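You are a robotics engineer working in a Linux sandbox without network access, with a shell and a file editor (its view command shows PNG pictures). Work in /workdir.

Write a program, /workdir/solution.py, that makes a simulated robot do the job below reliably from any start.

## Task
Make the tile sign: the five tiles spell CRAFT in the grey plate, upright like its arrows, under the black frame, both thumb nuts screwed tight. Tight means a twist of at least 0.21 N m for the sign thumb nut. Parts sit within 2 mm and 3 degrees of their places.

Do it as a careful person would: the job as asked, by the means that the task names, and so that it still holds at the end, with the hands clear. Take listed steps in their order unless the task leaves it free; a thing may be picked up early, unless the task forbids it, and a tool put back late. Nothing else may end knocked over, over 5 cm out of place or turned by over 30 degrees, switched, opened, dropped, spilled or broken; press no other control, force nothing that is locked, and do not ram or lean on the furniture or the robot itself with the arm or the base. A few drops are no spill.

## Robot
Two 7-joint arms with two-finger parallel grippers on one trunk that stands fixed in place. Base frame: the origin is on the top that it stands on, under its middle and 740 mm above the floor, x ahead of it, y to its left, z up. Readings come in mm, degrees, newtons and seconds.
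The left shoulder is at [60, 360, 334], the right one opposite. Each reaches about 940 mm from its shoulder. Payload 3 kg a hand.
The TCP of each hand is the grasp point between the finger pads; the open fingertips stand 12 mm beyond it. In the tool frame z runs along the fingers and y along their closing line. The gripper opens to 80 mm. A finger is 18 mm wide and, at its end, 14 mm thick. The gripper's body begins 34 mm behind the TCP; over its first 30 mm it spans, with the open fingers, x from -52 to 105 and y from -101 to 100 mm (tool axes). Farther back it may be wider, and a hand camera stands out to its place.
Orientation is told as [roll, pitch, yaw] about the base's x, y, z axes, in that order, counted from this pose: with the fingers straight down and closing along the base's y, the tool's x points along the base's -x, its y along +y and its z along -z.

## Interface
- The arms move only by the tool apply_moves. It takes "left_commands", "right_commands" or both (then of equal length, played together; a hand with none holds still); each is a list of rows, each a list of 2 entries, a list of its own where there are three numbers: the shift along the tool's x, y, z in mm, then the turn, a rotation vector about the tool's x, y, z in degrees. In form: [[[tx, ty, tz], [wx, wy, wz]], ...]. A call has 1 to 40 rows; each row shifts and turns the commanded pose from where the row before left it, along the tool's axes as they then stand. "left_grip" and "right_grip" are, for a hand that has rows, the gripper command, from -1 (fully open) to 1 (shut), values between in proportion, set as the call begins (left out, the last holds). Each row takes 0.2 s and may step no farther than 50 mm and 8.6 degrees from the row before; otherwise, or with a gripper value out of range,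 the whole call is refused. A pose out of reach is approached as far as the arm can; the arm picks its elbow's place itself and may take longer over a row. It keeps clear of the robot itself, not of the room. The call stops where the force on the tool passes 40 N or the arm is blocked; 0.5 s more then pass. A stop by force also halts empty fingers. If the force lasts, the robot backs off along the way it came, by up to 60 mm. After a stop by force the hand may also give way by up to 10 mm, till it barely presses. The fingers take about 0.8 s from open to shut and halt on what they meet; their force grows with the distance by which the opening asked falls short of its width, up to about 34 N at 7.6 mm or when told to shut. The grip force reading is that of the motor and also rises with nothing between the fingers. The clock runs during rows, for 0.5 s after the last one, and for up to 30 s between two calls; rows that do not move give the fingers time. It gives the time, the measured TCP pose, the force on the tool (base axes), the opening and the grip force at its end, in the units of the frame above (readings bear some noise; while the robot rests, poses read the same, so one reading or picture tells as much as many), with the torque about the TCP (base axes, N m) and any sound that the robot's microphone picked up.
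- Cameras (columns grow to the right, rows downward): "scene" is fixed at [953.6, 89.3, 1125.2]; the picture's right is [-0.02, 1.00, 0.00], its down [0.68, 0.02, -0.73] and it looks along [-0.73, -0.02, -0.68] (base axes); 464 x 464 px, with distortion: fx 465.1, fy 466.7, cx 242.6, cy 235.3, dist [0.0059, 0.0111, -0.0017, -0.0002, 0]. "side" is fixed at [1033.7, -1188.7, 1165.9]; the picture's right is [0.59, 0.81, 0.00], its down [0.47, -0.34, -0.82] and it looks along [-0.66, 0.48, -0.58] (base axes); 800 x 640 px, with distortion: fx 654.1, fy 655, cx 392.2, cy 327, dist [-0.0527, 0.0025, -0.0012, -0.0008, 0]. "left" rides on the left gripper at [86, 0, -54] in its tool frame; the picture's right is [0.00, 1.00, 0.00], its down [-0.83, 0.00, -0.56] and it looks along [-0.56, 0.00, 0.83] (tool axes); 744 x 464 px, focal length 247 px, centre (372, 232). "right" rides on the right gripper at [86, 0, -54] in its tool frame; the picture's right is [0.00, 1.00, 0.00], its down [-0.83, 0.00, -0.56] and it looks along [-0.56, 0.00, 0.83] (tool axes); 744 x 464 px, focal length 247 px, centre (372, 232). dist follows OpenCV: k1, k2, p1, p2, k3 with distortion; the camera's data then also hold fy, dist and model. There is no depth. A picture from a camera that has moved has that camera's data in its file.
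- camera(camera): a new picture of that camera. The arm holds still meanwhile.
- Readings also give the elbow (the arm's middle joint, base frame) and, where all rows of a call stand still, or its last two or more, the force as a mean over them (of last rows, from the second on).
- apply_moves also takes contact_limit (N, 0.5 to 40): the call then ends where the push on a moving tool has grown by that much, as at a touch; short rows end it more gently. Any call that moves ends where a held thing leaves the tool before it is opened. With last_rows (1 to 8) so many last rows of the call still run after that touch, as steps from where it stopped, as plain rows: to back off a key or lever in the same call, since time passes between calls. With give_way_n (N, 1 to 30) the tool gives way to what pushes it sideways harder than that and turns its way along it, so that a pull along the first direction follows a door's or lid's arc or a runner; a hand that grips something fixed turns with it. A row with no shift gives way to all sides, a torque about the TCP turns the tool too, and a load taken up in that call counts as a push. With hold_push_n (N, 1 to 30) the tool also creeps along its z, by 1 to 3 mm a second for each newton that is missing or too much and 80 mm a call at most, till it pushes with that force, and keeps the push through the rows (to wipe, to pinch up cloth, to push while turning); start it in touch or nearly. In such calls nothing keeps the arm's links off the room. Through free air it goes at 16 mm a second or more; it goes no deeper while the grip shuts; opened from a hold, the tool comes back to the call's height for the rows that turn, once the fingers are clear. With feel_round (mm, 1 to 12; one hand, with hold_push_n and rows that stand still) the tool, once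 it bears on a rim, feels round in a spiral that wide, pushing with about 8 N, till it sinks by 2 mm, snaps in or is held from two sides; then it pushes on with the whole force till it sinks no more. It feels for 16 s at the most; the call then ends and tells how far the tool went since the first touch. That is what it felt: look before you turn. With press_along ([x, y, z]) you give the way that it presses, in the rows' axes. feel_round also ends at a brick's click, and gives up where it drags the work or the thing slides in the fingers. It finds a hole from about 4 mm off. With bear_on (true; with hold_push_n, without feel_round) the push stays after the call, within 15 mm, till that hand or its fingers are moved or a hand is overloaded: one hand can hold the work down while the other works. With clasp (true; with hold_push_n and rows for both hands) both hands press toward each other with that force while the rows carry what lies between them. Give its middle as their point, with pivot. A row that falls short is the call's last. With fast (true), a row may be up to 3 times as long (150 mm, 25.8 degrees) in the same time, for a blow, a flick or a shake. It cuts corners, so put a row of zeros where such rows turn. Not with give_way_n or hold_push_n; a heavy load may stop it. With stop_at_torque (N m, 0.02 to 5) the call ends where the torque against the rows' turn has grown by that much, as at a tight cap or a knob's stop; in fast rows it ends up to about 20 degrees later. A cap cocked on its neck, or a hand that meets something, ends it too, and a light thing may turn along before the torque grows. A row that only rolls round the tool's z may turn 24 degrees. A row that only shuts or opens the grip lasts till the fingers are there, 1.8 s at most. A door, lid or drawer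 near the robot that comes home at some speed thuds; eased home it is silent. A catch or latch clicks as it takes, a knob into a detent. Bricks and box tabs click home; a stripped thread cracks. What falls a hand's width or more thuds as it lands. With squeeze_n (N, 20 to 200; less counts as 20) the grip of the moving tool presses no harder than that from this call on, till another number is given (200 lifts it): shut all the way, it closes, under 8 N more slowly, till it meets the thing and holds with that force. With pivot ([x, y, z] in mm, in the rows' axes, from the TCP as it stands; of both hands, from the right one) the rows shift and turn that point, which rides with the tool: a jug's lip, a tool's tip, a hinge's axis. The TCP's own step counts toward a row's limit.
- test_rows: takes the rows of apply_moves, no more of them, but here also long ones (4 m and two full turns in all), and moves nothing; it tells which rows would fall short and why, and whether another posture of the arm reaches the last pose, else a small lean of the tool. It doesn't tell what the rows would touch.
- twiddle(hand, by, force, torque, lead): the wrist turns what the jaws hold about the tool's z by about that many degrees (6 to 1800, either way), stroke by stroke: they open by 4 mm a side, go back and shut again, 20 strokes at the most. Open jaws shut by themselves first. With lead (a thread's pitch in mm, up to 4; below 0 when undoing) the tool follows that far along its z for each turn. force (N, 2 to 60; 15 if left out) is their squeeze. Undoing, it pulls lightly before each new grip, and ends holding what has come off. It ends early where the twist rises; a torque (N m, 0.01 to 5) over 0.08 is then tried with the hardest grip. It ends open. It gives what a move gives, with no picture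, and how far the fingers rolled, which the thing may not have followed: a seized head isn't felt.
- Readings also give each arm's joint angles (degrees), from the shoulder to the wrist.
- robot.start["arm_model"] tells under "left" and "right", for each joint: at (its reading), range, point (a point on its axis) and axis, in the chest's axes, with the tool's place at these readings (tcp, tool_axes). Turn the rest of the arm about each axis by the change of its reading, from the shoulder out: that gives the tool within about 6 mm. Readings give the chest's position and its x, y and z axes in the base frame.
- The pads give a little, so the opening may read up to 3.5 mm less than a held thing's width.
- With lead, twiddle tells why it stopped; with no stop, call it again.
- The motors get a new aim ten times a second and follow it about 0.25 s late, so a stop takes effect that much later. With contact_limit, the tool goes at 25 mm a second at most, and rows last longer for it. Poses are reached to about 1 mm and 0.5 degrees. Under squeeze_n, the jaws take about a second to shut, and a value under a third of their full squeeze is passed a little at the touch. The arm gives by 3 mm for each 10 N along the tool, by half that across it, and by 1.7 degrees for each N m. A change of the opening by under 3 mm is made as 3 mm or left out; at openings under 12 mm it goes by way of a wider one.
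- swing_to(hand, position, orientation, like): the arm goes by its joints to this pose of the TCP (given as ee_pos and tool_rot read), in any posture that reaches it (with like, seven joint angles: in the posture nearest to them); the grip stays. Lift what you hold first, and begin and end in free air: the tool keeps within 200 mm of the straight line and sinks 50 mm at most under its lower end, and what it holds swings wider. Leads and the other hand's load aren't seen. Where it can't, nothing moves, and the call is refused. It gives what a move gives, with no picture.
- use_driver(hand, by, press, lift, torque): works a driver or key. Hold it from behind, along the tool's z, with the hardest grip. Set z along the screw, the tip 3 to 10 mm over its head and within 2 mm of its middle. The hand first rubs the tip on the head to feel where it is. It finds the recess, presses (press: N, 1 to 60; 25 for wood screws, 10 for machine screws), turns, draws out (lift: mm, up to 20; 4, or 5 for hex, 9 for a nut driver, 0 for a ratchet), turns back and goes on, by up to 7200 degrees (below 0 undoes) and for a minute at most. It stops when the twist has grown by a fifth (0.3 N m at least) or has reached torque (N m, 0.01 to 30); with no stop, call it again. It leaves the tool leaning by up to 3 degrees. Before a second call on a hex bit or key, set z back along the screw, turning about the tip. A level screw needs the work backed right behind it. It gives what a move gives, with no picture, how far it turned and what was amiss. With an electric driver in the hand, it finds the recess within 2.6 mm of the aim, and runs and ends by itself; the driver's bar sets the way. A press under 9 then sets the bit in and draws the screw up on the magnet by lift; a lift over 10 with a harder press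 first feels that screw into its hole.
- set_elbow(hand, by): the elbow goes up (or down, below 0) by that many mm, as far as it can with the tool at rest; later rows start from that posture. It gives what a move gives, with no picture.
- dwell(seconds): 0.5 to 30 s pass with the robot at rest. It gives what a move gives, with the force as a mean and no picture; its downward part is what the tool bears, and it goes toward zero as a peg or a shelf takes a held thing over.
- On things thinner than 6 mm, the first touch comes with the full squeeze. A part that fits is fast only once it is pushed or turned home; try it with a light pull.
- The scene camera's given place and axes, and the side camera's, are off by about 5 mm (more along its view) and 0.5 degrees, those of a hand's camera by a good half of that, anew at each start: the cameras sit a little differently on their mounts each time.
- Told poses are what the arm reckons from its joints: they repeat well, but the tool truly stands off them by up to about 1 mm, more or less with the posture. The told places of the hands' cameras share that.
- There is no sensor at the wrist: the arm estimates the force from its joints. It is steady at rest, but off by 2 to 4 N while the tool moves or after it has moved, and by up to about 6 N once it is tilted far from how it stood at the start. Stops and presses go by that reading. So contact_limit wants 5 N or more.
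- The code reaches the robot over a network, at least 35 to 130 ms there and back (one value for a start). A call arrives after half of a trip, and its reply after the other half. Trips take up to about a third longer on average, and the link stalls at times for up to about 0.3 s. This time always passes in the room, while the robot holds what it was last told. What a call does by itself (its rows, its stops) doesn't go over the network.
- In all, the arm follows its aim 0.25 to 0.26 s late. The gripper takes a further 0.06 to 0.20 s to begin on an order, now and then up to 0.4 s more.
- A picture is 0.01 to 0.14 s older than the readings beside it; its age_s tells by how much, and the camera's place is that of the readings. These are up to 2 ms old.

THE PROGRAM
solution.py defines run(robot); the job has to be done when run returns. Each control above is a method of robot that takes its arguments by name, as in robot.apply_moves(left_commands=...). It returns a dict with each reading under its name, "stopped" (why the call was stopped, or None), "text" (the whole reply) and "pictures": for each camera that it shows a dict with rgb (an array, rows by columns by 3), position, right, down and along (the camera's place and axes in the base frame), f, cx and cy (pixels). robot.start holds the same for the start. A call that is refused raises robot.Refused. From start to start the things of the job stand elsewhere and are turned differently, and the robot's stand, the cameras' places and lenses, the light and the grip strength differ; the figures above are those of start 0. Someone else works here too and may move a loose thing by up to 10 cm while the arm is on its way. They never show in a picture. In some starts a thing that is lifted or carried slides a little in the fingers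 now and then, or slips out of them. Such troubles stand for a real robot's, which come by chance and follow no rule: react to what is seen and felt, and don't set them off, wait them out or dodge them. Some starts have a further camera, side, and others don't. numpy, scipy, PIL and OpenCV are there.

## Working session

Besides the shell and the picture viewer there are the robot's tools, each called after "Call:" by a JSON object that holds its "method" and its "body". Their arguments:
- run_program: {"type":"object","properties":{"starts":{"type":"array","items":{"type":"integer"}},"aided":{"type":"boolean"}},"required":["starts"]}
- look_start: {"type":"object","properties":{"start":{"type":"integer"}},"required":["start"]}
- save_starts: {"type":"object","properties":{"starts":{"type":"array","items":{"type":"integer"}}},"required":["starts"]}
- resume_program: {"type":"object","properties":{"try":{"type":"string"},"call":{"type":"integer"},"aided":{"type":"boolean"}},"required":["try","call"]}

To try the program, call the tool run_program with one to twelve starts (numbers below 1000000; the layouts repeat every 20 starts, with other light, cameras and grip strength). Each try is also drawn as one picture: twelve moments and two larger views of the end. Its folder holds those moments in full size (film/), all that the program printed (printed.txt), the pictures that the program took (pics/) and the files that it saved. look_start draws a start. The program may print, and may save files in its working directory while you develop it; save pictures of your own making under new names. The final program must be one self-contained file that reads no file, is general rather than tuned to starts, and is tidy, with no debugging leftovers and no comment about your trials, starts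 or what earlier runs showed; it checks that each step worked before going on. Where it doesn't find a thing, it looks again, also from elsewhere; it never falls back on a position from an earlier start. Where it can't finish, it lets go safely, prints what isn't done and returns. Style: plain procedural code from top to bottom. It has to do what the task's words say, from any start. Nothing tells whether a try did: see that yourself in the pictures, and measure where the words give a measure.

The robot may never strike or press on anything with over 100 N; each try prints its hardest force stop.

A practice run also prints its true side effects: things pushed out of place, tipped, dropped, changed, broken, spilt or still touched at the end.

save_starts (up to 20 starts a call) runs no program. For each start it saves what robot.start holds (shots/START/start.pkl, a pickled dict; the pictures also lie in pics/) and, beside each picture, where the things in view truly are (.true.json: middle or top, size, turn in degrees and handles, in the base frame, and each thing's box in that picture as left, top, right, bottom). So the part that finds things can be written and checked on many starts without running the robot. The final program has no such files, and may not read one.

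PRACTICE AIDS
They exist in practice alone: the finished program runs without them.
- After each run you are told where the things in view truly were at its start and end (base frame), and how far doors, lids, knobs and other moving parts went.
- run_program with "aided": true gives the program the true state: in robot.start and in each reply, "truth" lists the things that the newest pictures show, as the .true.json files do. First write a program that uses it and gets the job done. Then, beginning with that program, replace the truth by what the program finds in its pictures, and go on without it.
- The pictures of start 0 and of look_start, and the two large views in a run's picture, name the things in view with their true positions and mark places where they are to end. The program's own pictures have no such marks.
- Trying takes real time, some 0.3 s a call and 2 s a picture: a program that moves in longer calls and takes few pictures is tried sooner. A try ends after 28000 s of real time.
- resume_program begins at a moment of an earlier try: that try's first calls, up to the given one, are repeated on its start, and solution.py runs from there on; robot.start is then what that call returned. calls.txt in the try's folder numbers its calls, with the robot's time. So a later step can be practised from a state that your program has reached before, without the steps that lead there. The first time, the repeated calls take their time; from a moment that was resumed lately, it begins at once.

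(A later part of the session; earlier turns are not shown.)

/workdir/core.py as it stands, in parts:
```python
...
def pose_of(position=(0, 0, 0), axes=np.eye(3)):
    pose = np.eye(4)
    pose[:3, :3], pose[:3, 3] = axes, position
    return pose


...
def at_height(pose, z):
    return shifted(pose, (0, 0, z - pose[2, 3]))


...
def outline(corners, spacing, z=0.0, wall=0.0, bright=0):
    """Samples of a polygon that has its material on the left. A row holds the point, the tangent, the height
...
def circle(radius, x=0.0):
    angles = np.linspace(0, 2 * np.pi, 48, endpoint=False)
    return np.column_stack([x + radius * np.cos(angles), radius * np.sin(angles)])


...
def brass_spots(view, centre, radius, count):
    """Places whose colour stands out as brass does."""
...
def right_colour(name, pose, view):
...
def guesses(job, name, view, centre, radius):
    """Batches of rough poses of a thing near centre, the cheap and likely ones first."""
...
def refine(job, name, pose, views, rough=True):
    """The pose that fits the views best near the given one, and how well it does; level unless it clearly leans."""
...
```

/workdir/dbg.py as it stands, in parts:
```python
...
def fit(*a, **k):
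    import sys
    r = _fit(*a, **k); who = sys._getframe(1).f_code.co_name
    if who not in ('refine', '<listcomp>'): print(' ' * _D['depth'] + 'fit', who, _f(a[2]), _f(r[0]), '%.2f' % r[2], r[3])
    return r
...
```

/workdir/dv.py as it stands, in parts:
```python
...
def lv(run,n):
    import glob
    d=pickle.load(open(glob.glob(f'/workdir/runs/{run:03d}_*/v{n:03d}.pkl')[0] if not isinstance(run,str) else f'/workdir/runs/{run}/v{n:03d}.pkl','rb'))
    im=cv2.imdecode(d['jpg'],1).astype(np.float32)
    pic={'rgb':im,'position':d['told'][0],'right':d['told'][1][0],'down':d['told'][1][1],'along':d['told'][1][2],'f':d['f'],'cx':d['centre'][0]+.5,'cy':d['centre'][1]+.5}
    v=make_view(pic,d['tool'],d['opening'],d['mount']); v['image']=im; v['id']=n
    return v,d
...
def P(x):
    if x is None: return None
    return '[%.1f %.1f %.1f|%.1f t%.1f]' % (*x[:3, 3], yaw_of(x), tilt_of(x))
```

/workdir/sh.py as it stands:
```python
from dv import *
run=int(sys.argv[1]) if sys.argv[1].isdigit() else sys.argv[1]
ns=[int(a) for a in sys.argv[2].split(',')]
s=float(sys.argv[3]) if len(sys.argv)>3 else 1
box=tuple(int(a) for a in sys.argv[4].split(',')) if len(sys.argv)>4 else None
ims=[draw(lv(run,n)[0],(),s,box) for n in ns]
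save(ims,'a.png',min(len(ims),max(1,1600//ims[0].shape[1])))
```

```bash
cd /workdir && ./lg 020 190 | sed 's/ q \[[^]]*\]//'
```

```text
>bring  frame  
 >pick_up  frame
   #1 258s l apply T[253.2 -193.9 135.4|-94.1 t0.4] w65.3 F [1.9, -1.5, -1.4] M0.11 G0  
   #2 261s l swing T[429.9 390.6 540.0|-0.0 t0.1] w65.3 F [1.2, -1.0, -1.2] M0.04 G0  
  choose_grasp  frame = (right T[0.0 -33.2 7.2|-0.0 t0.0] True) 
  #4 262s r apply T[429.8 -389.3 539.6|-0.0 t0.1] w31.3 F [-0.2, -0.8, -1.0] M-0.14 G0  
  #5 265s r swing T[410.1 -77.3 135.6|7.0 t0.1] w31.3 F [1.1, 0.3, 0.2] M-0.07 G0  
  spot  frame v6 [409.93 -77.05  28.52] 25 = P[408.3 -77.3 25.9|96.8 t0.0] 
  #7 268s r swing T[441.4 -73.4 135.2|96.7 t0.1] w31.3 F [0.4, -2.0, -2.1] M-0.18 G0  
  #9 270s r apply T[441.6 -73.2 66.4|96.6 t0.1] w31.3 F [0.7, -0.2, -1.0] M-0.08 G0  
  #11 271s r apply T[441.8 -73.2 47.4|96.6 t0.1] w31.3 F [0.4, -1.7, -0.4] M0.00 G0  
  #12 272s r apply T[441.7 -73.4 33.3|96.6 t0.1] w31.3 F [2.5, -2.6, -1.0] M0.07 G0  
  #13 273s r apply T[441.6 -73.4 33.4|96.6 t0.1] w17.7 F [2.3, -2.7, -1.1] M0.08 G31 [] 
 pick_up  = (right True) 
 >lay_frame  right
  #15 275s r apply T[441.4 -73.7 65.7|96.6 t0.0] w17.7 F [0.5, 0.9, -2.4] M-0.08 G31  
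  #16 278s l swing T[271.2 138.6 134.7|-93.0 t0.1] w65.3 F [1.0, -1.0, 1.4] M0.19 G0  
  #18 279s l apply T[271.2 138.7 101.3|-92.9 t0.1] w65.3 F [0.0, -1.3, -1.3] M0.16 G0  
  see_plate  v19 = True P[261.0 -76.3 11.4|-93.0 t0.0]
  #21 281s r apply T[294.2 -78.1 66.0|87.2 t0.2] w17.7 F [3.3, -0.7, -2.9] M-0.09 G31  
   fit see_frame_in_hand (v22) P[262.9 -77.4 57.9|87.5 t0.7] 0.70 23
  see_frame_in_hand  right = True 
   #23 282s r apply T[292.5 -77.9 64.2|88.2 t0.6] w17.7 F [1.3, -1.4, -1.5] M0.01 G31  
   #24 283s r apply T[292.9 -77.1 60.8|86.9 t0.4] w17.7 F [0.4, -1.3, 0.2] M-0.06 G31  
  line_up  right T[292.4 -77.2 60.1|86.7 t0.5] 0.50 = None 
   fit see_frame_in_hand (v25) P[261.6 -76.6 53.1|87.2 t0.3] 0.70 23
  see_frame_in_hand  right = True 
   #26 284s r apply T[293.0 -77.3 60.1|88.0 t0.3] w17.7 F [-0.9, -0.9, 0.6] M-0.10 G31  
   #27 285s r apply T[292.2 -77.1 55.6|86.7 t0.2] w17.7 F [0.9, 0.0, -1.2] M-0.05 G31  
  line_up  right T[292.3 -76.9 55.7|86.7 t0.1] 0.13 = None 
   #28 286s r apply T[292.3 -77.1 47.7|86.7 t0.2] w17.7 F [0.1, -0.7, -1.4] M0.00 G31  
  sink  right 47.25 = 0.45 
   fit see_frame_in_hand (v29) P[261.0 -76.4 39.8|87.0 t0.2] 0.88 29
  see_frame_in_hand  right = True 
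   #30 288s r apply T[292.2 -77.3 35.6|86.7 t0.2] w17.7 F [1.6, -0.6, -2.3] M0.03 G31  
  sink  right 34.92 8 = 0.68 
  #31 288s r apply T[292.2 -77.3 35.2|86.7 t0.2] w29.9 F [1.4, -0.5, -1.2] M0.02 G0  
  #32 290s r apply T[292.5 -77.6 66.4|86.7 t0.2] w29.9 F [2.2, -0.5, -3.0] M-0.14 G0  
 lay_frame  = True 
  #33 291s l apply T[271.0 138.0 135.4|-92.9 t0.0] w65.3 F [0.7, -1.2, -1.4] M0.09 G0  
  #34 294s l swing T[430.6 389.5 539.3|-0.1 t0.2] w65.3 F [-0.2, -1.5, -0.9] M0.14 G0  
  #35 295s r apply T[292.0 -77.8 135.1|86.7 t0.3] w29.9 F [1.0, -1.5, -1.5] M-0.14 G0  
  #36 298s r swing T[261.0 -76.1 135.1|177.0 t0.1] w29.9 F [1.0, -1.5, -1.3] M-0.08 G0  
  spot  frame v37 [260.89 -76.6   27.65] 25 = P[259.3 -75.6 26.8|86.8 t0.0] 
  see_plate  v37 = True P[258.7 -76.2 10.8|-93.3 t0.0]
 check_frame  right frame = True 
bring  = True 
>bring  first nut  
 >pick_up  first nut
  choose_grasp  first nut = (right T[0.0 0.0 4.5|120.0 t0.0] True) 
  #39 300s r apply T[261.0 -76.2 134.9|176.9 t0.1] w41.9 F [1.0, -1.5, -1.3] M-0.08 G0  
  #40 302s r swing T[281.0 298.9 135.1|120.2 t0.1] w41.9 F [1.1, -2.6, -0.2] M-0.05 G0  
  #42 304s r apply T[281.1 298.7 65.8|120.3 t0.1] w41.9 F [1.0, -0.6, -1.1] M-0.08 G0  
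  spot  first nut v43 [281.15 298.55  20.  ] 25 = P[282.0 294.5 22.4|-0.0 t0.0] 
  #45 305s r apply T[282.4 294.0 41.1|120.3 t0.1] w41.9 F [-0.4, -0.4, 0.9] M0.06 G0  
  #46 306s r apply T[282.7 294.5 26.7|120.3 t0.1] w41.9 F [0.8, -0.5, 0.1] M0.06 G0  
  #47 309s r apply T[282.8 294.4 26.8|119.9 t0.1] w28.8 F [-0.2, -1.0, -0.5] M0.11 G31 [] 
 pick_up  = (right True) 
 >set_nut  right
   #49 312s r apply T[268.7 83.6 78.2|146.9 t0.2] w28.8 F [3.1, 0.3, -0.1] M-0.02 G31  
    fit fitted (v50) P[269.5 82.9 74.7|26.9 t0.9] 1.00 19
    fit fitted (v50) P[269.1 83.2 74.3|26.9 t0.2] 0.96 19
   see_in_hand  right v50 = True T[-0.2 0.5 3.9|120.0 t0.1]
   see_plate  v50 = True P[258.9 -76.1 10.9|-93.3 t0.0]
  sight_load  right T[268.0 83.6 78.0|146.7 t0.0] = True 
   #51 312s r apply T[267.7 83.8 65.4|148.4 t0.2] w28.8 F [1.0, 0.6, -1.9] M-0.02 G31  
   #52 313s r apply T[267.6 83.9 61.5|147.0 t0.2] w28.8 F [2.5, 0.3, -0.7] M-0.04 G31  
  line_up  right T[267.8 84.0 61.3|146.9 t0.1] = None 
   #53 315s r apply T[267.6 83.7 51.6|147.0 t0.2] w28.5 F [1.5, -1.6, 0.4] M-0.01 G31  STOP row 5 (right hand): touch was asked; the commanded pose now l
  sink  right 48.85 = 2.75 
  #54 316s r apply T[267.7 83.7 51.6|147.0 t0.2] w40.7 F [1.7, -1.3, 0.1] M-0.02 G0  
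  #55 317s r apply T[268.3 84.0 81.7|147.0 t0.2] w40.7 F [1.5, 0.7, -1.6] M-0.11 G0  
 set_nut  = True 
  spot  first nut v56 [267.99  83.33  47.67] 25 = P[268.5 83.6 47.8|0.0 t0.0] 
 check_nut  right first nut = True 
bring  = True 
>tighten  first nut
 #57 318s r apply T[268.3 84.1 81.6|147.0 t0.2] w40.7 F [1.5, 0.6, -1.6] M-0.12 G0  
 #58 319s r apply T[267.9 83.5 135.1|147.0 t0.2] w40.7 F [2.5, 1.2, -0.7] M-0.13 G0  
 #59 321s r swing T[268.7 83.4 135.2|109.6 t0.1] w40.7 F [1.0, 0.3, -2.2] M-0.09 G0  
 #61 322s r apply T[268.9 82.8 78.0|109.8 t0.1] w40.7 F [0.7, -1.0, -0.3] M0.01 G0  
 spot  first nut v62 [268.46  83.63  47.78] 25 = P[268.4 83.2 48.0|0.0 t0.0] 
 #64 324s r apply T[268.9 82.8 78.2|109.8 t0.1] w40.7 F [0.6, -1.0, -0.3] M0.01 G0  
  #65 324s r apply T[268.8 83.4 67.2|111.2 t0.1] w40.7 F [0.1, -0.7, -0.2] M0.00 G0  
  #66 326s r apply T[268.7 82.9 63.7|109.8 t0.1] w40.7 F [0.3, -1.5, 0.0] M-0.02 G0  
 line_up  right T[268.4 83.2 63.0|109.8 t0.0] = None 
  #67 327s r apply T[268.8 83.2 50.0|109.9 t0.1] w40.7 F [2.3, 0.1, -0.1] M-0.07 G0  
 sink  right 49.95 = 0.05 
 >screw_down  right 229.82
  #68 330s r apply T[268.5 83.2 50.3|-130.0 t0.2] w40.7 F [1.2, -0.3, -1.4] M-0.04 G0  
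  #69 333s r apply T[269.0 83.4 49.9|-10.6 t0.1] w29.2 F [3.2, -0.9, 0.1] M0.04 G31 [(40.0, -167.0)] 
  #70 336s r apply T[269.2 83.5 49.8|-129.9 t0.2] w41.2 F [1.2, -0.5, -1.1] M-0.12 G0  
  #71 341s r apply T[268.7 83.1 49.0|-10.2 t0.1] w29.0 F [0.5, -1.9, 0.9] M0.02 G30 [(39.0, -47.0)] 
  #72 344s r apply T[268.6 83.4 49.0|-130.0 t0.2] w40.9 F [0.9, -0.1, -1.9] M-0.06 G0  
  #73 347s r apply T[268.8 83.2 48.3|-10.5 t0.2] w29.0 F [0.7, -0.3, -0.6] M0.02 G32 [(38.0, 73.0)] 
  #74 351s r apply T[268.3 83.2 48.1|-129.8 t0.3] w40.9 F [0.9, -1.6, -0.4] M-0.09 G0  
  #75 354s r apply T[268.8 83.2 47.5|-10.1 t0.2] w29.0 F [1.1, 0.4, -0.9] M-0.14 G31 [(38.0, -167.0)] 
  #76 358s r apply T[268.8 83.4 47.1|-130.1 t0.2] w40.9 F [2.9, 0.4, -1.1] M-0.11 G0  
  #77 362s r apply T[269.1 83.3 46.8|-10.5 t0.1] w29.0 F [-0.5, 0.1, -2.3] M-0.05 G31 [(37.0, -47.0)] 
  #78 365s r apply T[268.0 83.1 47.1|-130.1 t0.1] w40.9 F [0.0, 0.0, 0.0] M-0.03 G0  
  #79 369s r apply T[269.0 82.7 46.5|-10.6 t0.1] w29.0 F [4.8, 1.7, -1.5] M-0.06 G31 [(36.0, 72.0)] 
  #80 372s r apply T[268.9 83.6 46.0|-129.9 t0.2] w40.9 F [-0.4, -0.1, 0.4] M-0.02 G0  
  #81 376s r apply T[268.1 83.0 45.8|-10.4 t0.1] w29.0 F [0.9, -1.1, -1.6] M-0.08 G31 [(36.0, -168.0)] 
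  #82 379s r apply T[268.5 83.5 45.6|-130.3 t0.2] w40.9 F [1.1, -0.7, -1.0] M-0.07 G0  
  #83 383s r apply T[268.9 83.1 44.9|-10.4 t0.1] w29.0 F [-0.7, -0.7, -1.4] M0.01 G31 [(35.0, -48.0)] 
  #84 387s r apply T[269.1 83.4 45.2|-130.3 t0.2] w40.9 F [0.8, -0.9, -1.6] M-0.11 G0  
  #85 390s r apply T[268.7 83.1 44.6|-10.4 t0.0] w29.0 F [0.3, -1.2, -0.2] M-0.14 G31 [(34.0, 72.0)] 
  #86 394s r apply T[268.5 83.4 44.5|-130.0 t0.2] w40.9 F [0.7, -0.2, -0.5] M-0.08 G0  
  #87 397s r apply T[269.5 82.7 43.6|123.9 t0.3] w28.5 F [1.7, -2.4, -0.9] M-0.19 G31 [(34.0, -41.0)] STOP row 8 (right hand): the torque grew by the amount a
  #88 399s r apply T[268.7 83.0 44.1|-129.2 t0.1] w40.7 F [0.9, -0.3, 0.3] M-0.08 G0  
  #89 400s r apply T[268.9 83.0 43.7|-130.8 t0.3] w29.4 F [0.3, -1.4, -0.5] M-0.06 G32 [(34.0, -41.0)] STOP row 4 (right hand): the torque grew by the 
  #90 406s r apply T[268.9 83.3 43.6|129.5 t0.1] w29.4 F [3.3, -0.1, -0.4] M0.11 G30 [(34.0, -52.0)] 
 screw_down  = True 
 #91 406s r apply T[268.9 83.3 43.6|129.5 t0.1] w41.4 F [2.4, -0.9, -0.4] M-0.08 G0  
 #92 407s r apply T[268.6 83.2 77.6|129.5 t0.1] w41.4 F [2.1, -1.0, -1.2] M0.03 G0  
 spot  first nut v93 [268.36  83.23  47.95] 25 = P[270.4 82.5 41.9|-0.0 t0.0] 
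tighten  = True 
>bring  second nut  
 >pick_up  second nut
   #94 409s r apply T[268.4 82.7 134.3|129.5 t0.1] w41.4 F [-0.2, -0.4, -2.8] M-0.10 G0  
   #95 412s r swing T[430.1 -390.2 540.3|-0.1 t0.1] w41.4 F [0.9, -0.5, -2.2] M-0.05 G0  
  choose_grasp  second nut = (left T[0.0 0.0 4.5|-120.0 t0.0] True) 
  #97 414s l apply T[430.5 390.3 539.4|-0.1 t0.2] w41.4 F [1.0, -0.6, -1.2] M0.01 G0  
  #98 417s l swing T[290.3 -378.1 135.0|-120.3 t0.0] w41.4 F [0.0, -1.3, 0.0] M0.04 G0  
  #100 418s l apply T[290.7 -378.0 65.0|-120.2 t0.1] w41.4 F [0.9, -1.6, 0.3] M0.11 G0  
  spot  second nut v101 [ 290.77 -378.13   20.96] 25 = P[293.0 -377.8 22.1|0.0 t0.0] 
  #103 420s l apply T[293.0 -378.2 40.9|-120.2 t0.1] w41.4 F [0.3, -1.7, 1.2] M0.09 G0  
  #104 421s l apply T[293.5 -378.1 26.6|-120.2 t0.1] w41.4 F [0.0, -2.5, -1.0] M0.13 G0  
  #105 422s l apply T[293.6 -378.1 26.6|-120.2 t0.0] w28.5 F [0.2, -2.8, -0.8] M0.14 G31 [(34.0, -52.0)] 
 pick_up  = (left True) 
 >set_nut  left
   #107 424s l apply T[249.5 -235.8 78.4|-153.3 t0.3] w28.5 F [0.0, -0.5, 0.1] M0.06 G31  
    fit fitted (v108) P[252.0 -235.7 75.5|-33.3 t1.3] 0.94 17
    fit fitted (v108) P[251.3 -236.0 74.9|-33.3 t0.3] 0.96 18
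   see_in_hand  left v108 = True T[-1.6 -0.8 3.5|-120.0 t0.0]
   see_plate  v108 = True P[260.7 -76.8 10.7|-93.3 t0.0]
  sight_load  left T[249.7 -235.9 78.0|-153.3 t0.0] = True 
   #109 425s l apply T[249.7 -236.1 64.9|-151.7 t0.3] w28.5 F [0.6, -1.0, -0.6] M0.06 G31  
   #110 426s l apply T[249.6 -236.4 60.4|-153.2 t0.3] w28.5 F [0.7, -1.4, -1.2] M0.07 G31  
  line_up  left T[249.7 -236.4 60.6|-153.3 t0.0] = None 
   #111 428s l apply T[249.8 -236.2 50.9|-153.2 t0.3] w28.5 F [0.4, -2.0, 0.8] M0.25 G31  STOP row 5 (left hand): touch was asked; the commanded pose now li
  sink  left 48.14 = 2.76 
  #112 429s l apply T[249.8 -236.2 50.8|-153.2 t0.3] w40.7 F [0.4, -2.0, 0.3] M0.25 G0  
  #113 430s l apply T[250.0 -236.0 81.2|-153.2 t0.3] w40.7 F [0.2, -1.6, -1.1] M0.01 G0  
 set_nut  = True 
  spot  second nut v114 [ 251.61 -236.39   47.43] 25 = P[252.0 -236.1 48.1|0.0 t0.0] 
 check_nut  left second nut = True 
bring  = True 
>tighten  second nut
 #115 431s l apply T[250.0 -236.2 81.1|-153.2 t0.3] w40.7 F [0.3, -1.6, -1.0] M0.02 G0  
 #116 432s l apply T[250.2 -236.2 135.5|-153.2 t0.3] w40.7 F [2.1, -1.3, -0.4] M0.00 G0  
 #117 434s l swing T[251.9 -236.0 135.2|-117.1 t0.1] w40.7 F [0.2, -0.8, -0.3] M-0.01 G0  
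 #119 435s l apply T[251.7 -235.9 77.6|-117.2 t0.1] w40.7 F [0.4, -0.9, 0.0] M0.11 G0  
 spot  second nut v120 [ 252.   -236.09   48.14] 25 = P[251.2 -235.4 48.1|-0.0 t0.0] 
 #122 436s l apply T[251.7 -235.8 77.7|-117.2 t0.1] w40.7 F [0.4, -1.0, 0.0] M0.11 G0  
  #123 437s l apply T[251.2 -235.1 66.9|-115.9 t0.1] w40.7 F [-0.5, -0.2, 0.9] M0.23 G0  
  #124 438s l apply T[251.5 -235.7 62.8|-117.2 t0.1] w40.7 F [-0.4, -1.4, -0.6] M0.20 G0  
 line_up  left T[251.2 -235.4 63.1|-117.2 t0.0] = None 
  #125 440s l apply T[251.5 -235.4 49.7|-117.2 t0.1] w40.7 F [1.2, 0.0, 0.0] M0.10 G0  
 sink  left 50.08 = -0.38 
 >screw_down  left 2.80
  #126 442s l apply T[251.2 -235.9 50.3|2.8 t0.2] w40.7 F [2.3, -0.4, -0.7] M0.10 G0  
  #127 446s l apply T[250.6 -234.9 48.9|122.5 t0.4] w29.2 F [-1.6, 2.4, 0.9] M0.17 G31 [(34.0, -52.0), (40.0, 130.0)] 
  #128 450s l apply T[251.9 -235.7 49.3|3.1 t0.2] w41.2 F [-0.3, -1.3, -2.5] M0.13 G0  
  #129 453s l apply T[250.4 -234.9 48.4|122.5 t0.1] w29.2 F [0.3, 2.9, 1.4] M0.06 G31 [(34.0, -52.0), (39.0, -110.0)] 
  #130 457s l apply T[251.0 -235.6 48.8|2.9 t0.1] w41.2 F [0.8, 0.2, -0.1] M0.10 G0  
  #131 460s l apply T[250.7 -235.3 47.7|122.5 t0.1] w29.2 F [-2.0, -0.2, -1.6] M0.00 G31 [(34.0, -52.0), (38.0, 9.0)] 
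  #132 464s l apply T[251.3 -235.3 48.2|3.1 t0.4] w41.2 F [0.7, -0.7, -0.9] M0.07 G0  
  #133 467s l apply T[250.2 -234.4 47.2|122.3 t0.1] w29.2 F [-2.1, 3.1, 0.3] M0.05 G31 [(34.0, -52.0), (38.0, 129.0)] 
  #134 471s l apply T[251.2 -235.9 47.3|2.8 t0.2] w41.2 F [1.3, 0.8, 0.6] M0.03 G0  
  #135 475s l apply T[250.7 -234.7 46.4|122.4 t0.1] w29.2 F [-2.3, 0.9, 1.2] M0.00 G31 [(34.0, -52.0), (37.0, -111.0)] 
  #136 479s l apply T[251.5 -235.4 47.0|3.1 t0.2] w41.2 F [0.9, -0.6, -0.1] M-0.06 G0  
  #137 484s l apply T[251.0 -235.2 45.9|122.7 t0.1] w29.2 F [1.0, -1.3, 0.2] M0.08 G31 [(34.0, -52.0), (36.0, 10.0)] 
  #138 487s l apply T[252.0 -235.7 46.1|3.0 t0.0] w41.2 F [0.9, -1.7, 0.9] M0.02 G0  
  #139 491s l apply T[250.9 -234.8 45.1|122.6 t0.1] w29.2 F [0.0, 0.1, 0.1] M0.05 G31 [(34.0, -52.0), (36.0, 130.0)] 
  #140 494s l apply T[251.3 -235.4 44.9|2.7 t0.2] w41.2 F [0.3, -0.3, -1.4] M0.13 G0  
  #141 498s l apply T[250.7 -235.3 44.3|122.5 t0.2] w29.0 F [-1.9, 0.0, -0.4] M0.11 G31 [(34.0, -52.0), (35.0, -109.0)] 
  #142 501s l apply T[251.1 -236.0 44.7|2.9 t0.2] w40.9 F [1.4, -1.8, -0.3] M-0.03 G0  
  #143 505s l apply T[251.7 -235.2 44.1|-107.4 t0.2] w28.5 F [1.0, -1.0, -0.2] M0.14 G31 [(34.0, -52.0), (35.0, 146.0)] STOP row 8 (left hand): the torque gre
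  #144 507s l apply T[251.4 -235.1 44.3|2.7 t0.4] w40.7 F [1.0, -0.7, -0.2] M0.09 G0  
  #145 515s l apply T[251.4 -234.9 44.0|-57.2 t0.4] w29.2 F [0.8, -1.3, 0.2] M0.27 G31 [(34.0, -52.0), (35.0, 86.0)] 
  #146 517s l apply T[250.5 -235.6 44.2|3.0 t0.4] w41.2 F [0.6, -1.1, -1.4] M0.05 G0  
  #147 519s l apply T[250.6 -234.8 43.7|-45.6 t0.1] w28.8 F [0.7, -2.7, -1.2] M0.19 G31 [(34.0, -52.0), (34.0, 30.0)] STOP row 5 (left hand): the torque grew 
  #148 521s l apply T[250.1 -235.1 43.5|2.8 t0.3] w40.7 F [-0.5, -1.2, 0.5] M0.03 G0  
  #149 523s l apply T[250.3 -235.1 43.6|-0.8 t0.3] w29.2 F [0.7, -0.2, -0.3] M-0.06 G31 [(34.0, -52.0), (34.0, 26.0)] STOP row 5 (left hand): the torque grew 
  #150 528s l apply T[250.8 -235.1 43.3|-100.2 t0.4] w29.2 F [0.6, 0.3, -0.1] M0.25 G31 [(34.0, -52.0), (34.0, -7.0)] 
 screw_down  = True 
 #151 529s l apply T[250.8 -235.1 43.3|-100.3 t0.4] w41.4 F [0.4, 0.1, -0.2] M0.05 G0  
 #152 530s l apply T[250.4 -235.2 78.1|-100.3 t0.4] w41.4 F [1.8, -1.5, -0.5] M-0.04 G0  
 spot  second nut v153 [ 251.17 -235.42   48.08] 25 = None 
 spot  second nut v153 [ 251.17 -235.42   48.08] 130 = None 
 #155 533s l apply T[249.8 -235.0 199.5|-100.3 t0.4] w41.4 F [0.4, -1.3, -1.5] M-0.01 G0  
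 spot  second nut v156 [ 251.17 -235.42   48.08] 150 = P[252.3 -232.3 47.4|0.2 t38.3] 
tighten  = False 
>tighten  second nut
 #157 534s l apply T[249.9 -235.0 199.3|-100.3 t0.4] w41.4 F [0.5, -1.1, -1.5] M-0.02 G0  
 #159 536s l apply T[251.7 -232.1 77.6|-116.8 t0.4] w41.4 F [-0.2, -1.9, -0.2] M0.08 G0  
 spot  second nut v160 [ 252.31 -232.33   47.38] 25 = None 
 spot  second nut v160 [ 252.31 -232.33   47.38] 130 = None 
 #162 539s l apply T[250.7 -232.3 199.3|-116.7 t0.4] w41.4 F [1.0, -2.0, -0.8] M0.08 G0  
 spot  second nut v163 [ 252.31 -232.33   47.38] 150 = P[252.9 -233.2 47.0|-0.2 t29.8] 
 #165 542s l apply T[252.3 -233.2 77.3|-116.7 t0.4] w41.4 F [0.1, 0.1, 0.9] M0.05 G0  
  #166 542s l apply T[252.4 -233.3 65.2|-115.4 t0.4] w41.4 F [0.3, -1.2, 0.6] M0.32 G0  
  #167 543s l apply T[252.3 -233.2 61.8|-116.7 t0.4] w41.4 F [0.2, -2.3, -0.6] M0.17 G0  
  #168 544s l apply T[252.3 -233.2 65.8|-115.5 t0.4] w41.4 F [0.8, -1.1, -1.2] M-0.01 G0  
  #169 545s l apply T[252.5 -233.4 61.3|-116.9 t0.4] w41.4 F [1.1, -0.1, -0.8] M0.08 G0  
 line_up  left T[252.9 -233.2 62.0|-117.0 t0.0] = None 
  #170 547s l apply T[252.7 -232.9 49.0|-116.9 t0.4] w41.4 F [1.1, -2.3, -0.1] M0.22 G0  
 sink  left 49.00 = 0.00 
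 >screw_down  left 3.02
  #171 549s l apply T[252.9 -233.0 48.5|3.6 t0.1] w41.4 F [1.1, -2.4, -0.4] M0.04 G0  
  #172 550s l apply T[252.7 -233.4 49.0|3.8 t0.1] w28.5 F [0.8, -1.2, 0.7] M0.06 G31 [(34.0, -52.0), (34.0, -7.0)] STOP row 3 (left hand): the torque grew by 
  #173 552s l apply T[252.2 -233.3 49.4|2.6 t0.1] w40.5 F [-0.3, -0.3, -2.0] M0.12 G0  
  #174 554s l apply T[252.5 -233.5 48.9|2.6 t0.1] w28.5 F [1.8, -1.6, 1.3] M0.15 G31 [(34.0, -52.0), (34.0, -7.0)] STOP row 4 (left hand): the torque grew by 
  #175 558s l apply T[250.8 -233.7 48.9|-97.1 t0.2] w29.0 F [-2.3, -1.9, -0.5] M0.41 G30 [(34.0, -52.0), (34.0, -7.0)] 
 screw_down  = True 
 #176 560s l apply T[252.5 -233.7 48.8|-97.2 t0.2] w40.9 F [0.8, -0.9, -0.5] M0.13 G0  
 #177 560s l apply T[251.8 -233.7 78.3|-97.1 t0.2] w40.9 F [1.8, -2.4, -1.2] M-0.09 G0  
 spot  second nut v178 [ 252.93 -233.19   47.  ] 25 = None 
 spot  second nut v178 [ 252.93 -233.19   47.  ] 130 = None 
 #180 563s l apply T[252.0 -233.5 200.2|-97.1 t0.2] w40.9 F [2.0, -0.4, -0.3] M-0.04 G0  
 spot  second nut v181 [ 252.93 -233.19   47.  ] 150 = P[251.8 -233.7 40.3|-0.5 t24.9] 
tighten  = False 
>tighten  second nut
 #182 564s l apply T[252.1 -233.5 200.1|-97.1 t0.2] w40.9 F [1.8, -0.5, -0.3] M-0.04 G0  
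 #184 566s l apply T[250.3 -233.9 78.3|-116.9 t0.1] w40.9 F [0.2, -0.3, 0.7] M0.21 G0  
 spot  second nut v185 [ 251.81 -233.73   40.3 ] 25 = None 
 spot  second nut v185 [ 251.81 -233.73   40.3 ] 130 = None 
 #187 569s l apply T[250.2 -233.4 200.4|-116.8 t0.1] w40.9 F [1.8, -1.5, -0.5] M-0.01 G0  
 spot  second nut v188 [ 251.81 -233.73   40.3 ] 150 = P[252.9 -232.0 46.0|0.0 t0.0] 
 #190 572s l apply T[251.8 -232.2 78.8|-116.8 t0.1] w40.9 F [0.9, -1.3, -0.4] M0.23 G0  
  #191 572s l apply T[251.4 -232.6 65.4|-115.4 t0.1] w40.9 F [0.9, -1.2, -0.4] M0.04 G0  
  #192 574s l apply T[252.0 -232.5 61.5|-116.8 t0.1] w40.9 F [0.0, -1.8, 0.1] M0.05 G0  
  #193 574s l apply T[252.3 -232.4 66.1|-115.5 t0.1] w40.9 F [0.4, -2.4, -0.3] M-0.02 G0  
  #194 576s l apply T[251.9 -232.4 61.3|-116.8 t0.1] w40.9 F [1.5, -0.7, 0.9] M0.23 G0  
  #195 576s l apply T[253.0 -232.0 66.2|-115.8 t0.1] w40.9 F [-0.8, -1.3, -0.8] M-0.06 G0  
  #196 578s l apply T[252.4 -232.2 61.4|-117.1 t0.1] w40.9 F [0.7, -2.2, 1.5] M0.18 G0  
  #197 578s l apply T[252.4 -231.9 66.3|-115.7 t0.1] w40.9 F [0.7, -0.8, -1.1] M0.08 G0  
  #198 579s l apply T[252.6 -232.1 61.9|-117.1 t0.1] w40.9 F [0.4, -1.4, -0.1] M0.13 G0  
 line_up  left T[252.9 -232.0 61.0|-117.0 t0.0] = None 
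  #199 581s l apply T[252.4 -232.2 49.0|-117.0 t0.1] w40.9 F [1.9, -0.9, -0.1] M0.18 G0  
 sink  left 48.03 = 0.97 
 >screw_down  left 3.05
  #200 583s l apply T[253.3 -231.7 49.0|3.5 t0.2] w40.9 F [0.1, -0.8, -0.1] M0.11 G0  
  #201 585s l apply T[253.1 -232.2 48.6|-1.4 t0.2] w28.3 F [-0.2, -0.8, 0.5] M0.09 G31 [(34.0, -52.0), (34.0, 13.0)] STOP row 4 (left hand): the torque grew b
  #202 586s l apply T[252.4 -232.3 49.4|3.1 t0.2] w41.4 F [1.3, -0.9, -0.4] M0.01 G0  
  #203 588s l apply T[252.6 -232.4 49.3|-2.3 t0.1] w28.3 F [1.3, -2.1, -0.2] M-0.18 G32 [(34.0, -52.0), (34.0, 13.0)] STOP row 6 (left hand): the torque grew 
  #204 593s l apply T[252.2 -232.7 49.1|-102.0 t0.2] w29.0 F [-2.6, -0.4, -0.3] M0.32 G31 [(34.0, -52.0), (34.0, -7.0)] 
 screw_down  = True 
 #205 594s l apply T[252.9 -232.3 49.3|-102.0 t0.4] w40.9 F [2.1, -0.9, -0.1] M-0.03 G0  
 #206 595s l apply T[252.1 -232.4 80.2|-102.0 t0.4] w40.9 F [-0.4, -1.2, -0.7] M-0.10 G0  
 spot  second nut v207 [ 252.88 -232.04   46.03] 25 = None 
 spot  second nut v207 [ 252.88 -232.04   46.03] 130 = None 
 #209 598s l apply T[252.3 -231.5 201.8|-102.0 t0.1] w40.9 F [1.4, -2.8, -0.8] M-0.06 G0  
 spot  second nut v210 [ 252.88 -232.04   46.03] 150 = None 
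tighten  = False 
END ['C', 'R', 'A', 'F', 'T', 'frame', 'first nut'] {'first nut': -1, 'second nut': 1} 210 calls 510 s
```

```bash
cd /workdir && python3 sh.py 20 93,120,153,160 3 250,170,500,400 && cat > t20.py <<'EOF'
from dv import *
for n in (93,120,153,160,178,185,207):
    v,d=lv(20,n); job=d['job']
    name='second nut' if n>100 else 'first nut'
    c=np.array([251,-233,42.]) if n>100 else np.array([270,83,42.])
    print(n,[np.round(b,1) for b in brass_spots(v,c,25,5)])
    for batch in guesses(job,name,v,c,25):
        for g in batch:
            p,s=refine(job,name,g,[v]); print('  ',P(g),P(p),round(s,2),right_colour(name,p,v))
    p,s=refine(job,name,pose_of(c),[v]); print('  direct',P(p),round(s,2),right_colour(name,p,v))
EOF
python3 t20.py
```

```text
93 [array([272.,  81.,  42.])]
   [270.6 82.4 42.0|0.0 t0.0] [270.4 82.6 41.8|-0.0 t0.0] 0.9 True
   [274.9 77.4 42.0|0.0 t0.0] [275.3 76.4 43.4|0.0 t0.0] 0.0 True
   [273.4 78.8 42.0|0.0 t25.0] [274.2 78.2 43.3|-0.2 t17.2] 0.0 True
   [261.9 93.2 42.0|-0.0 t45.0] [259.2 93.0 41.5|3.7 t44.7] 0.0 True
   [283.5 87.5 42.0|0.0 t65.0] [283.6 85.6 41.5|-7.4 t69.3] 0.0 True
  direct [270.3 82.6 41.7|-0.0 t0.0] 0.9 True
120 [array([ 251., -239.,   42.])]
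   [248.1 -241.2 42.0|0.0 t0.0] [251.0 -235.7 47.8|-0.0 t0.0] 0.89 True
   [252.4 -233.2 42.0|0.0 t0.0] [249.9 -237.3 35.3|-0.0 t0.0] 0.0 True
   [252.4 -254.8 42.0|0.0 t45.0] [253.6 -254.2 43.7|0.2 t42.9] 0.0 True
   [248.1 -240.4 42.0|0.0 t65.0] [249.6 -238.5 46.0|0.1 t67.4] 0.0 True
   [239.5 -227.5 42.0|0.0 t65.0] [241.9 -226.1 43.0|-2.2 t69.9] 0.0 False
  direct [252.0 -234.0 40.6|-0.0 t0.0] 0.0 True
153 [array([ 253., -231.,   42.])]
   [252.3 -233.9 42.0|0.0 t0.0] [252.0 -233.3 43.2|-0.0 t0.0] 0.48 True
   [255.9 -216.6 42.0|0.0 t0.0] [257.0 -214.2 46.2|-0.0 t0.0] 0.0 True
   [253.0 -230.3 42.0|0.0 t45.0] [253.1 -228.7 45.4|-0.2 t40.9] 0.0 True
   [251.6 -235.3 42.0|0.0 t25.0] [252.7 -231.2 46.6|-1.4 t16.4] 0.0 True
   [265.2 -227.4 42.0|0.0 t65.0] [264.9 -228.8 41.7|4.8 t68.1] 0.0 True
  direct [251.9 -233.3 43.2|-0.0 t0.0] 0.55 True
160 [array([ 253., -233.,   42.])]
   [252.3 -233.7 42.0|0.0 t0.0] [252.0 -234.6 41.9|-0.0 t0.0] 0.77 True
   [255.2 -228.0 42.0|0.0 t0.0] [255.1 -228.2 39.9|0.0 t9.4] 0.0 True
   [253.7 -230.8 42.0|0.0 t25.0] [254.7 -229.7 43.4|1.4 t16.7] 0.0 True
   [250.1 -248.1 42.0|0.0 t45.0] [251.4 -251.2 40.6|-1.4 t41.8] 0.0 True
   [242.9 -223.6 42.0|0.0 t65.0] [242.5 -224.1 41.0|-6.8 t74.2] 0.0 True
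  direct [252.3 -234.1 42.4|-0.0 t0.0] 0.57 True
178 [array([ 251., -231.,   42.])]
   [251.7 -232.4 42.0|0.0 t0.0] [251.6 -233.9 41.2|-0.0 t0.0] 0.77 True
   [252.4 -226.0 42.0|0.0 t0.0] [252.3 -226.7 41.8|0.0 t0.0] 0.0 True
   [252.4 -228.8 42.0|0.0 t25.0] [252.4 -228.5 42.7|0.5 t21.4] 0.0 True
   [251.7 -233.2 42.0|0.0 t65.0] [251.9 -232.0 43.3|3.8 t72.8] 0.0 True
   [265.4 -226.7 42.0|0.0 t65.0] [265.5 -227.5 42.4|5.7 t68.5] 0.0 True
  direct [251.6 -233.9 41.2|-0.0 t0.0] 0.77 True
185 [array([ 253., -231.,   42.])]
   [252.3 -232.4 42.0|0.0 t0.0] [252.2 -232.3 42.7|-0.0 t0.0] 0.63 True
   [254.4 -227.4 42.0|0.0 t0.0] [255.8 -225.4 47.2|-0.0 t11.4] 0.0 True
   [253.7 -229.6 42.0|0.0 t25.0] [254.6 -228.3 43.3|1.2 t17.7] 0.0 True
   [245.8 -219.5 42.0|0.0 t65.0] [245.1 -218.2 44.9|1.5 t59.8] 0.0 False
   [260.9 -244.0 42.0|0.0 t65.0] [258.8 -246.2 41.2|-2.3 t62.9] 0.0 True
  direct [251.7 -233.4 41.6|-0.0 t0.0] 0.75 True
207 [array([ 253., -229.,   42.])]
   [253.0 -231.2 42.0|0.0 t0.0] [252.8 -232.0 41.3|-0.0 t0.0] 0.71 True
   [255.2 -224.7 42.0|0.0 t0.0] [253.4 -231.5 31.6|0.0 t5.1] 0.0 True
   [253.7 -226.8 42.0|0.0 t25.0] [254.3 -226.2 43.4|1.0 t17.2] 0.0 True
   [253.7 -231.2 42.0|0.0 t65.0] [253.3 -231.0 43.0|-5.6 t69.1] 0.0 True
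   [245.1 -242.7 42.0|0.0 t45.0] [244.9 -243.3 42.0|-1.0 t42.7] 0.0 True
  direct [252.8 -232.1 41.2|-0.0 t0.0] 0.74 True
```

View /workdir/v/a.png

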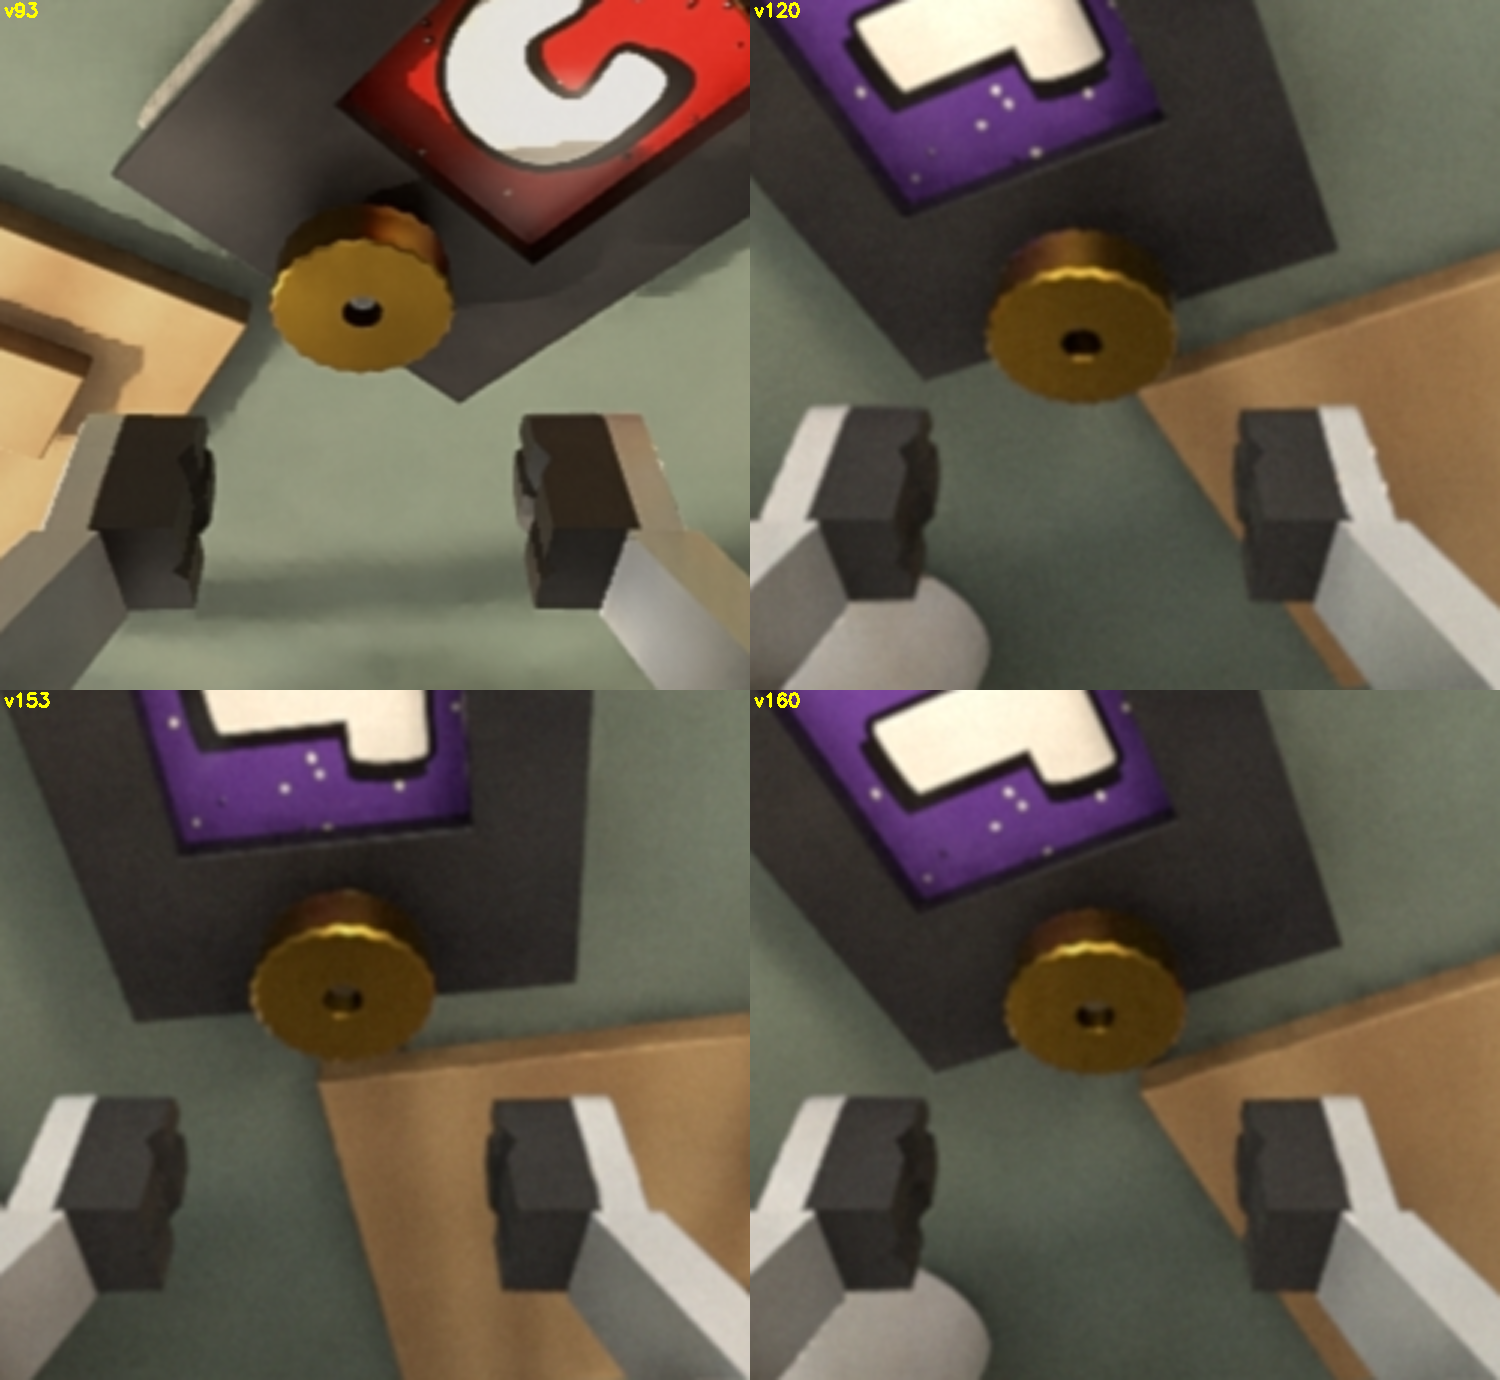

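```bash
cd /workdir && cat > t20.py <<'EOF'
from dv import *
for R in (14.1,14.3):
  print(R)
  for n in (56,62,93,114,120,153,160,178,185,207,156,163,181,188,210):
    v,d=lv(20,n); job=d['job']
    c=np.array([251.5,-235,42.]) if n>100 else np.array([269,83,42.])
    rim=outline(circle(R),2.0)
    res=[]
    for z in (42,45,48):
        p,_,s,k=fit(rim,at_height(pose_of(c),z),[v],(4,4,4,0,0,0),(6,4,2,1.5,1.5)); res.append((s,P(p),k))
    tr=[x['centre'] for x in d['truth'] if 'nut' in x['name'] and x['centre'][2]>28 and abs(x['centre'][1]-c[1])<30]
    print(n,tr,' '.join('%s %.2f'%(b,a) for a,b,_ in res))
EOF
python3 t20.py
```

```text
14.1
56 [[268.0, 84.0, 40.0]] [270.5 82.5 40.7|0.0 t0.0] 0.41 [270.9 82.2 50.2|0.0 t0.0] 0.77 [271.0 82.1 50.3|0.0 t0.0] 0.77
62 [[268.0, 84.0, 40.0]] [269.2 80.7 41.0|0.0 t0.0] 0.50 [268.7 82.4 48.9|0.0 t0.0] 0.91 [268.7 82.3 48.9|0.0 t0.0] 0.91
93 [[269.0, 83.0, 34.0]] [272.0 80.8 44.0|0.0 t0.0] 0.77 [272.0 80.7 44.1|0.0 t0.0] 0.77 [271.7 81.2 43.7|0.0 t0.0] 0.77
114 [[249.0, -236.0, 40.0]] [250.6 -235.0 40.6|0.0 t0.0] 0.05 [254.6 -234.7 50.7|0.0 t0.0] 0.95 [254.7 -234.7 50.8|0.0 t0.0] 0.91
120 [[249.0, -236.0, 40.0]] [250.9 -236.1 37.0|0.0 t0.0] 0.45 [252.9 -232.9 50.6|0.0 t0.0] 0.77 [252.9 -232.9 50.7|0.0 t0.0] 0.77
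153 [[250.0, -235.0, 34.0]] [252.4 -231.8 44.6|0.0 t0.0] 0.86 [252.4 -231.8 44.7|0.0 t0.0] 0.86 [253.6 -227.7 52.4|0.0 t0.0] 0.27
160 [[250.0, -235.0, 34.0]] [253.7 -231.9 44.8|0.0 t0.0] 0.91 [253.7 -231.9 44.9|0.0 t0.0] 0.91 [251.5 -235.0 48.0|0.0 t0.0] 0.00
178 [[250.0, -233.0, 34.0]] [252.1 -229.9 44.9|0.0 t0.0] 0.86 [252.2 -229.7 45.2|0.0 t0.0] 0.86 [251.5 -235.0 48.0|0.0 t0.0] 0.00
185 [[250.0, -233.0, 34.0]] [253.3 -230.5 44.7|0.0 t0.0] 0.95 [253.3 -230.4 44.8|0.0 t0.0] 0.95 [251.5 -235.0 48.0|0.0 t0.0] 0.00
207 [[251.0, -232.0, 34.0]] [253.6 -228.6 44.6|0.0 t0.0] 0.86 [251.5 -235.0 45.0|0.0 t0.0] 0.00 [251.5 -235.0 48.0|0.0 t0.0] 0.00
156 [[250.0, -235.0, 34.0]] [252.6 -232.0 48.9|0.0 t0.0] 0.95 [252.6 -231.7 49.6|0.0 t0.0] 0.95 [252.7 -231.5 50.1|0.0 t0.0] 1.00
163 [[250.0, -235.0, 34.0]] [253.5 -231.8 50.1|0.0 t0.0] 1.00 [253.7 -231.6 50.8|0.0 t0.0] 1.00 [253.7 -231.4 51.3|0.0 t0.0] 1.00
181 [[250.0, -233.0, 34.0]] [252.2 -230.2 49.9|0.0 t0.0] 0.77 [252.3 -229.7 51.1|0.0 t0.0] 0.91 [252.3 -229.3 52.1|0.0 t0.0] 1.00
188 [[250.0, -233.0, 34.0]] [253.5 -230.9 49.1|0.0 t0.0] 0.95 [253.6 -230.7 49.6|0.0 t0.0] 0.95 [253.7 -230.4 50.5|0.0 t0.0] 1.00
210 [[251.0, -232.0, 34.0]] [254.0 -229.5 48.5|0.0 t0.0] 0.77 [254.0 -229.2 49.2|0.0 t0.0] 0.77 [254.1 -228.9 50.0|0.0 t0.0] 0.82
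14.3
56 [[268.0, 84.0, 40.0]] [269.9 82.9 40.0|0.0 t0.0] 0.48 [270.1 82.6 49.4|0.0 t0.0] 0.73 [270.2 82.6 49.4|0.0 t0.0] 0.73
62 [[268.0, 84.0, 40.0]] [268.9 81.3 40.4|0.0 t0.0] 0.45 [268.2 83.5 47.7|0.0 t0.0] 0.86 [268.2 83.5 47.7|0.0 t0.0] 0.86
93 [[269.0, 83.0, 34.0]] [271.3 81.6 42.9|0.0 t0.0] 0.82 [271.4 81.6 43.0|0.0 t0.0] 0.82 [270.8 82.2 42.3|0.0 t0.0] 0.83
114 [[249.0, -236.0, 40.0]] [252.1 -235.8 38.9|0.0 t0.0] 0.35 [253.8 -235.1 49.7|0.0 t0.0] 0.87 [253.8 -235.1 49.7|0.0 t0.0] 0.87
120 [[249.0, -236.0, 40.0]] [251.2 -235.8 37.8|0.0 t0.0] 0.26 [252.4 -233.9 49.5|0.0 t0.0] 0.74 [252.4 -233.8 49.6|0.0 t0.0] 0.74
153 [[250.0, -235.0, 34.0]] [252.1 -232.9 43.5|0.0 t0.0] 0.87 [252.1 -232.9 43.6|0.0 t0.0] 0.87 [253.4 -228.4 51.7|0.0 t0.0] 0.26
160 [[250.0, -235.0, 34.0]] [253.1 -232.9 43.7|0.0 t0.0] 0.82 [253.1 -232.9 43.7|0.0 t0.0] 0.82 [251.5 -235.0 48.0|0.0 t0.0] 0.00
178 [[250.0, -233.0, 34.0]] [251.9 -231.1 43.8|0.0 t0.0] 0.82 [251.9 -231.1 43.7|0.0 t0.0] 0.82 [251.0 -232.7 47.6|0.0 t0.0] 0.13
185 [[250.0, -233.0, 34.0]] [252.8 -231.3 43.7|0.0 t0.0] 0.96 [252.8 -231.3 43.7|0.0 t0.0] 0.96 [251.5 -235.0 48.0|0.0 t0.0] 0.00
207 [[251.0, -232.0, 34.0]] [253.2 -229.9 43.2|0.0 t0.0] 0.87 [251.5 -235.0 45.0|0.0 t0.0] 0.00 [252.9 -233.5 46.7|0.0 t0.0] 0.13
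156 [[250.0, -235.0, 34.0]] [252.4 -232.9 46.7|0.0 t0.0] 1.00 [252.5 -232.7 47.3|0.0 t0.0] 1.00 [252.5 -232.4 47.9|0.0 t0.0] 1.00
163 [[250.0, -235.0, 34.0]] [253.1 -232.7 47.8|0.0 t0.0] 1.00 [253.2 -232.4 48.4|0.0 t0.0] 1.00 [253.3 -232.2 49.1|0.0 t0.0] 1.00
181 [[250.0, -233.0, 34.0]] [252.0 -230.9 48.1|0.0 t0.0] 0.96 [252.1 -230.5 49.0|0.0 t0.0] 1.00 [252.1 -230.2 49.8|0.0 t0.0] 1.00
188 [[250.0, -233.0, 34.0]] [253.1 -231.6 46.9|0.0 t0.0] 1.00 [253.2 -231.3 47.7|0.0 t0.0] 1.00 [253.3 -231.0 48.4|0.0 t0.0] 1.00
210 [[251.0, -232.0, 34.0]] [253.7 -230.3 46.5|0.0 t0.0] 0.83 [253.8 -230.0 47.3|0.0 t0.0] 0.87 [253.8 -229.7 48.0|0.0 t0.0] 0.87
```

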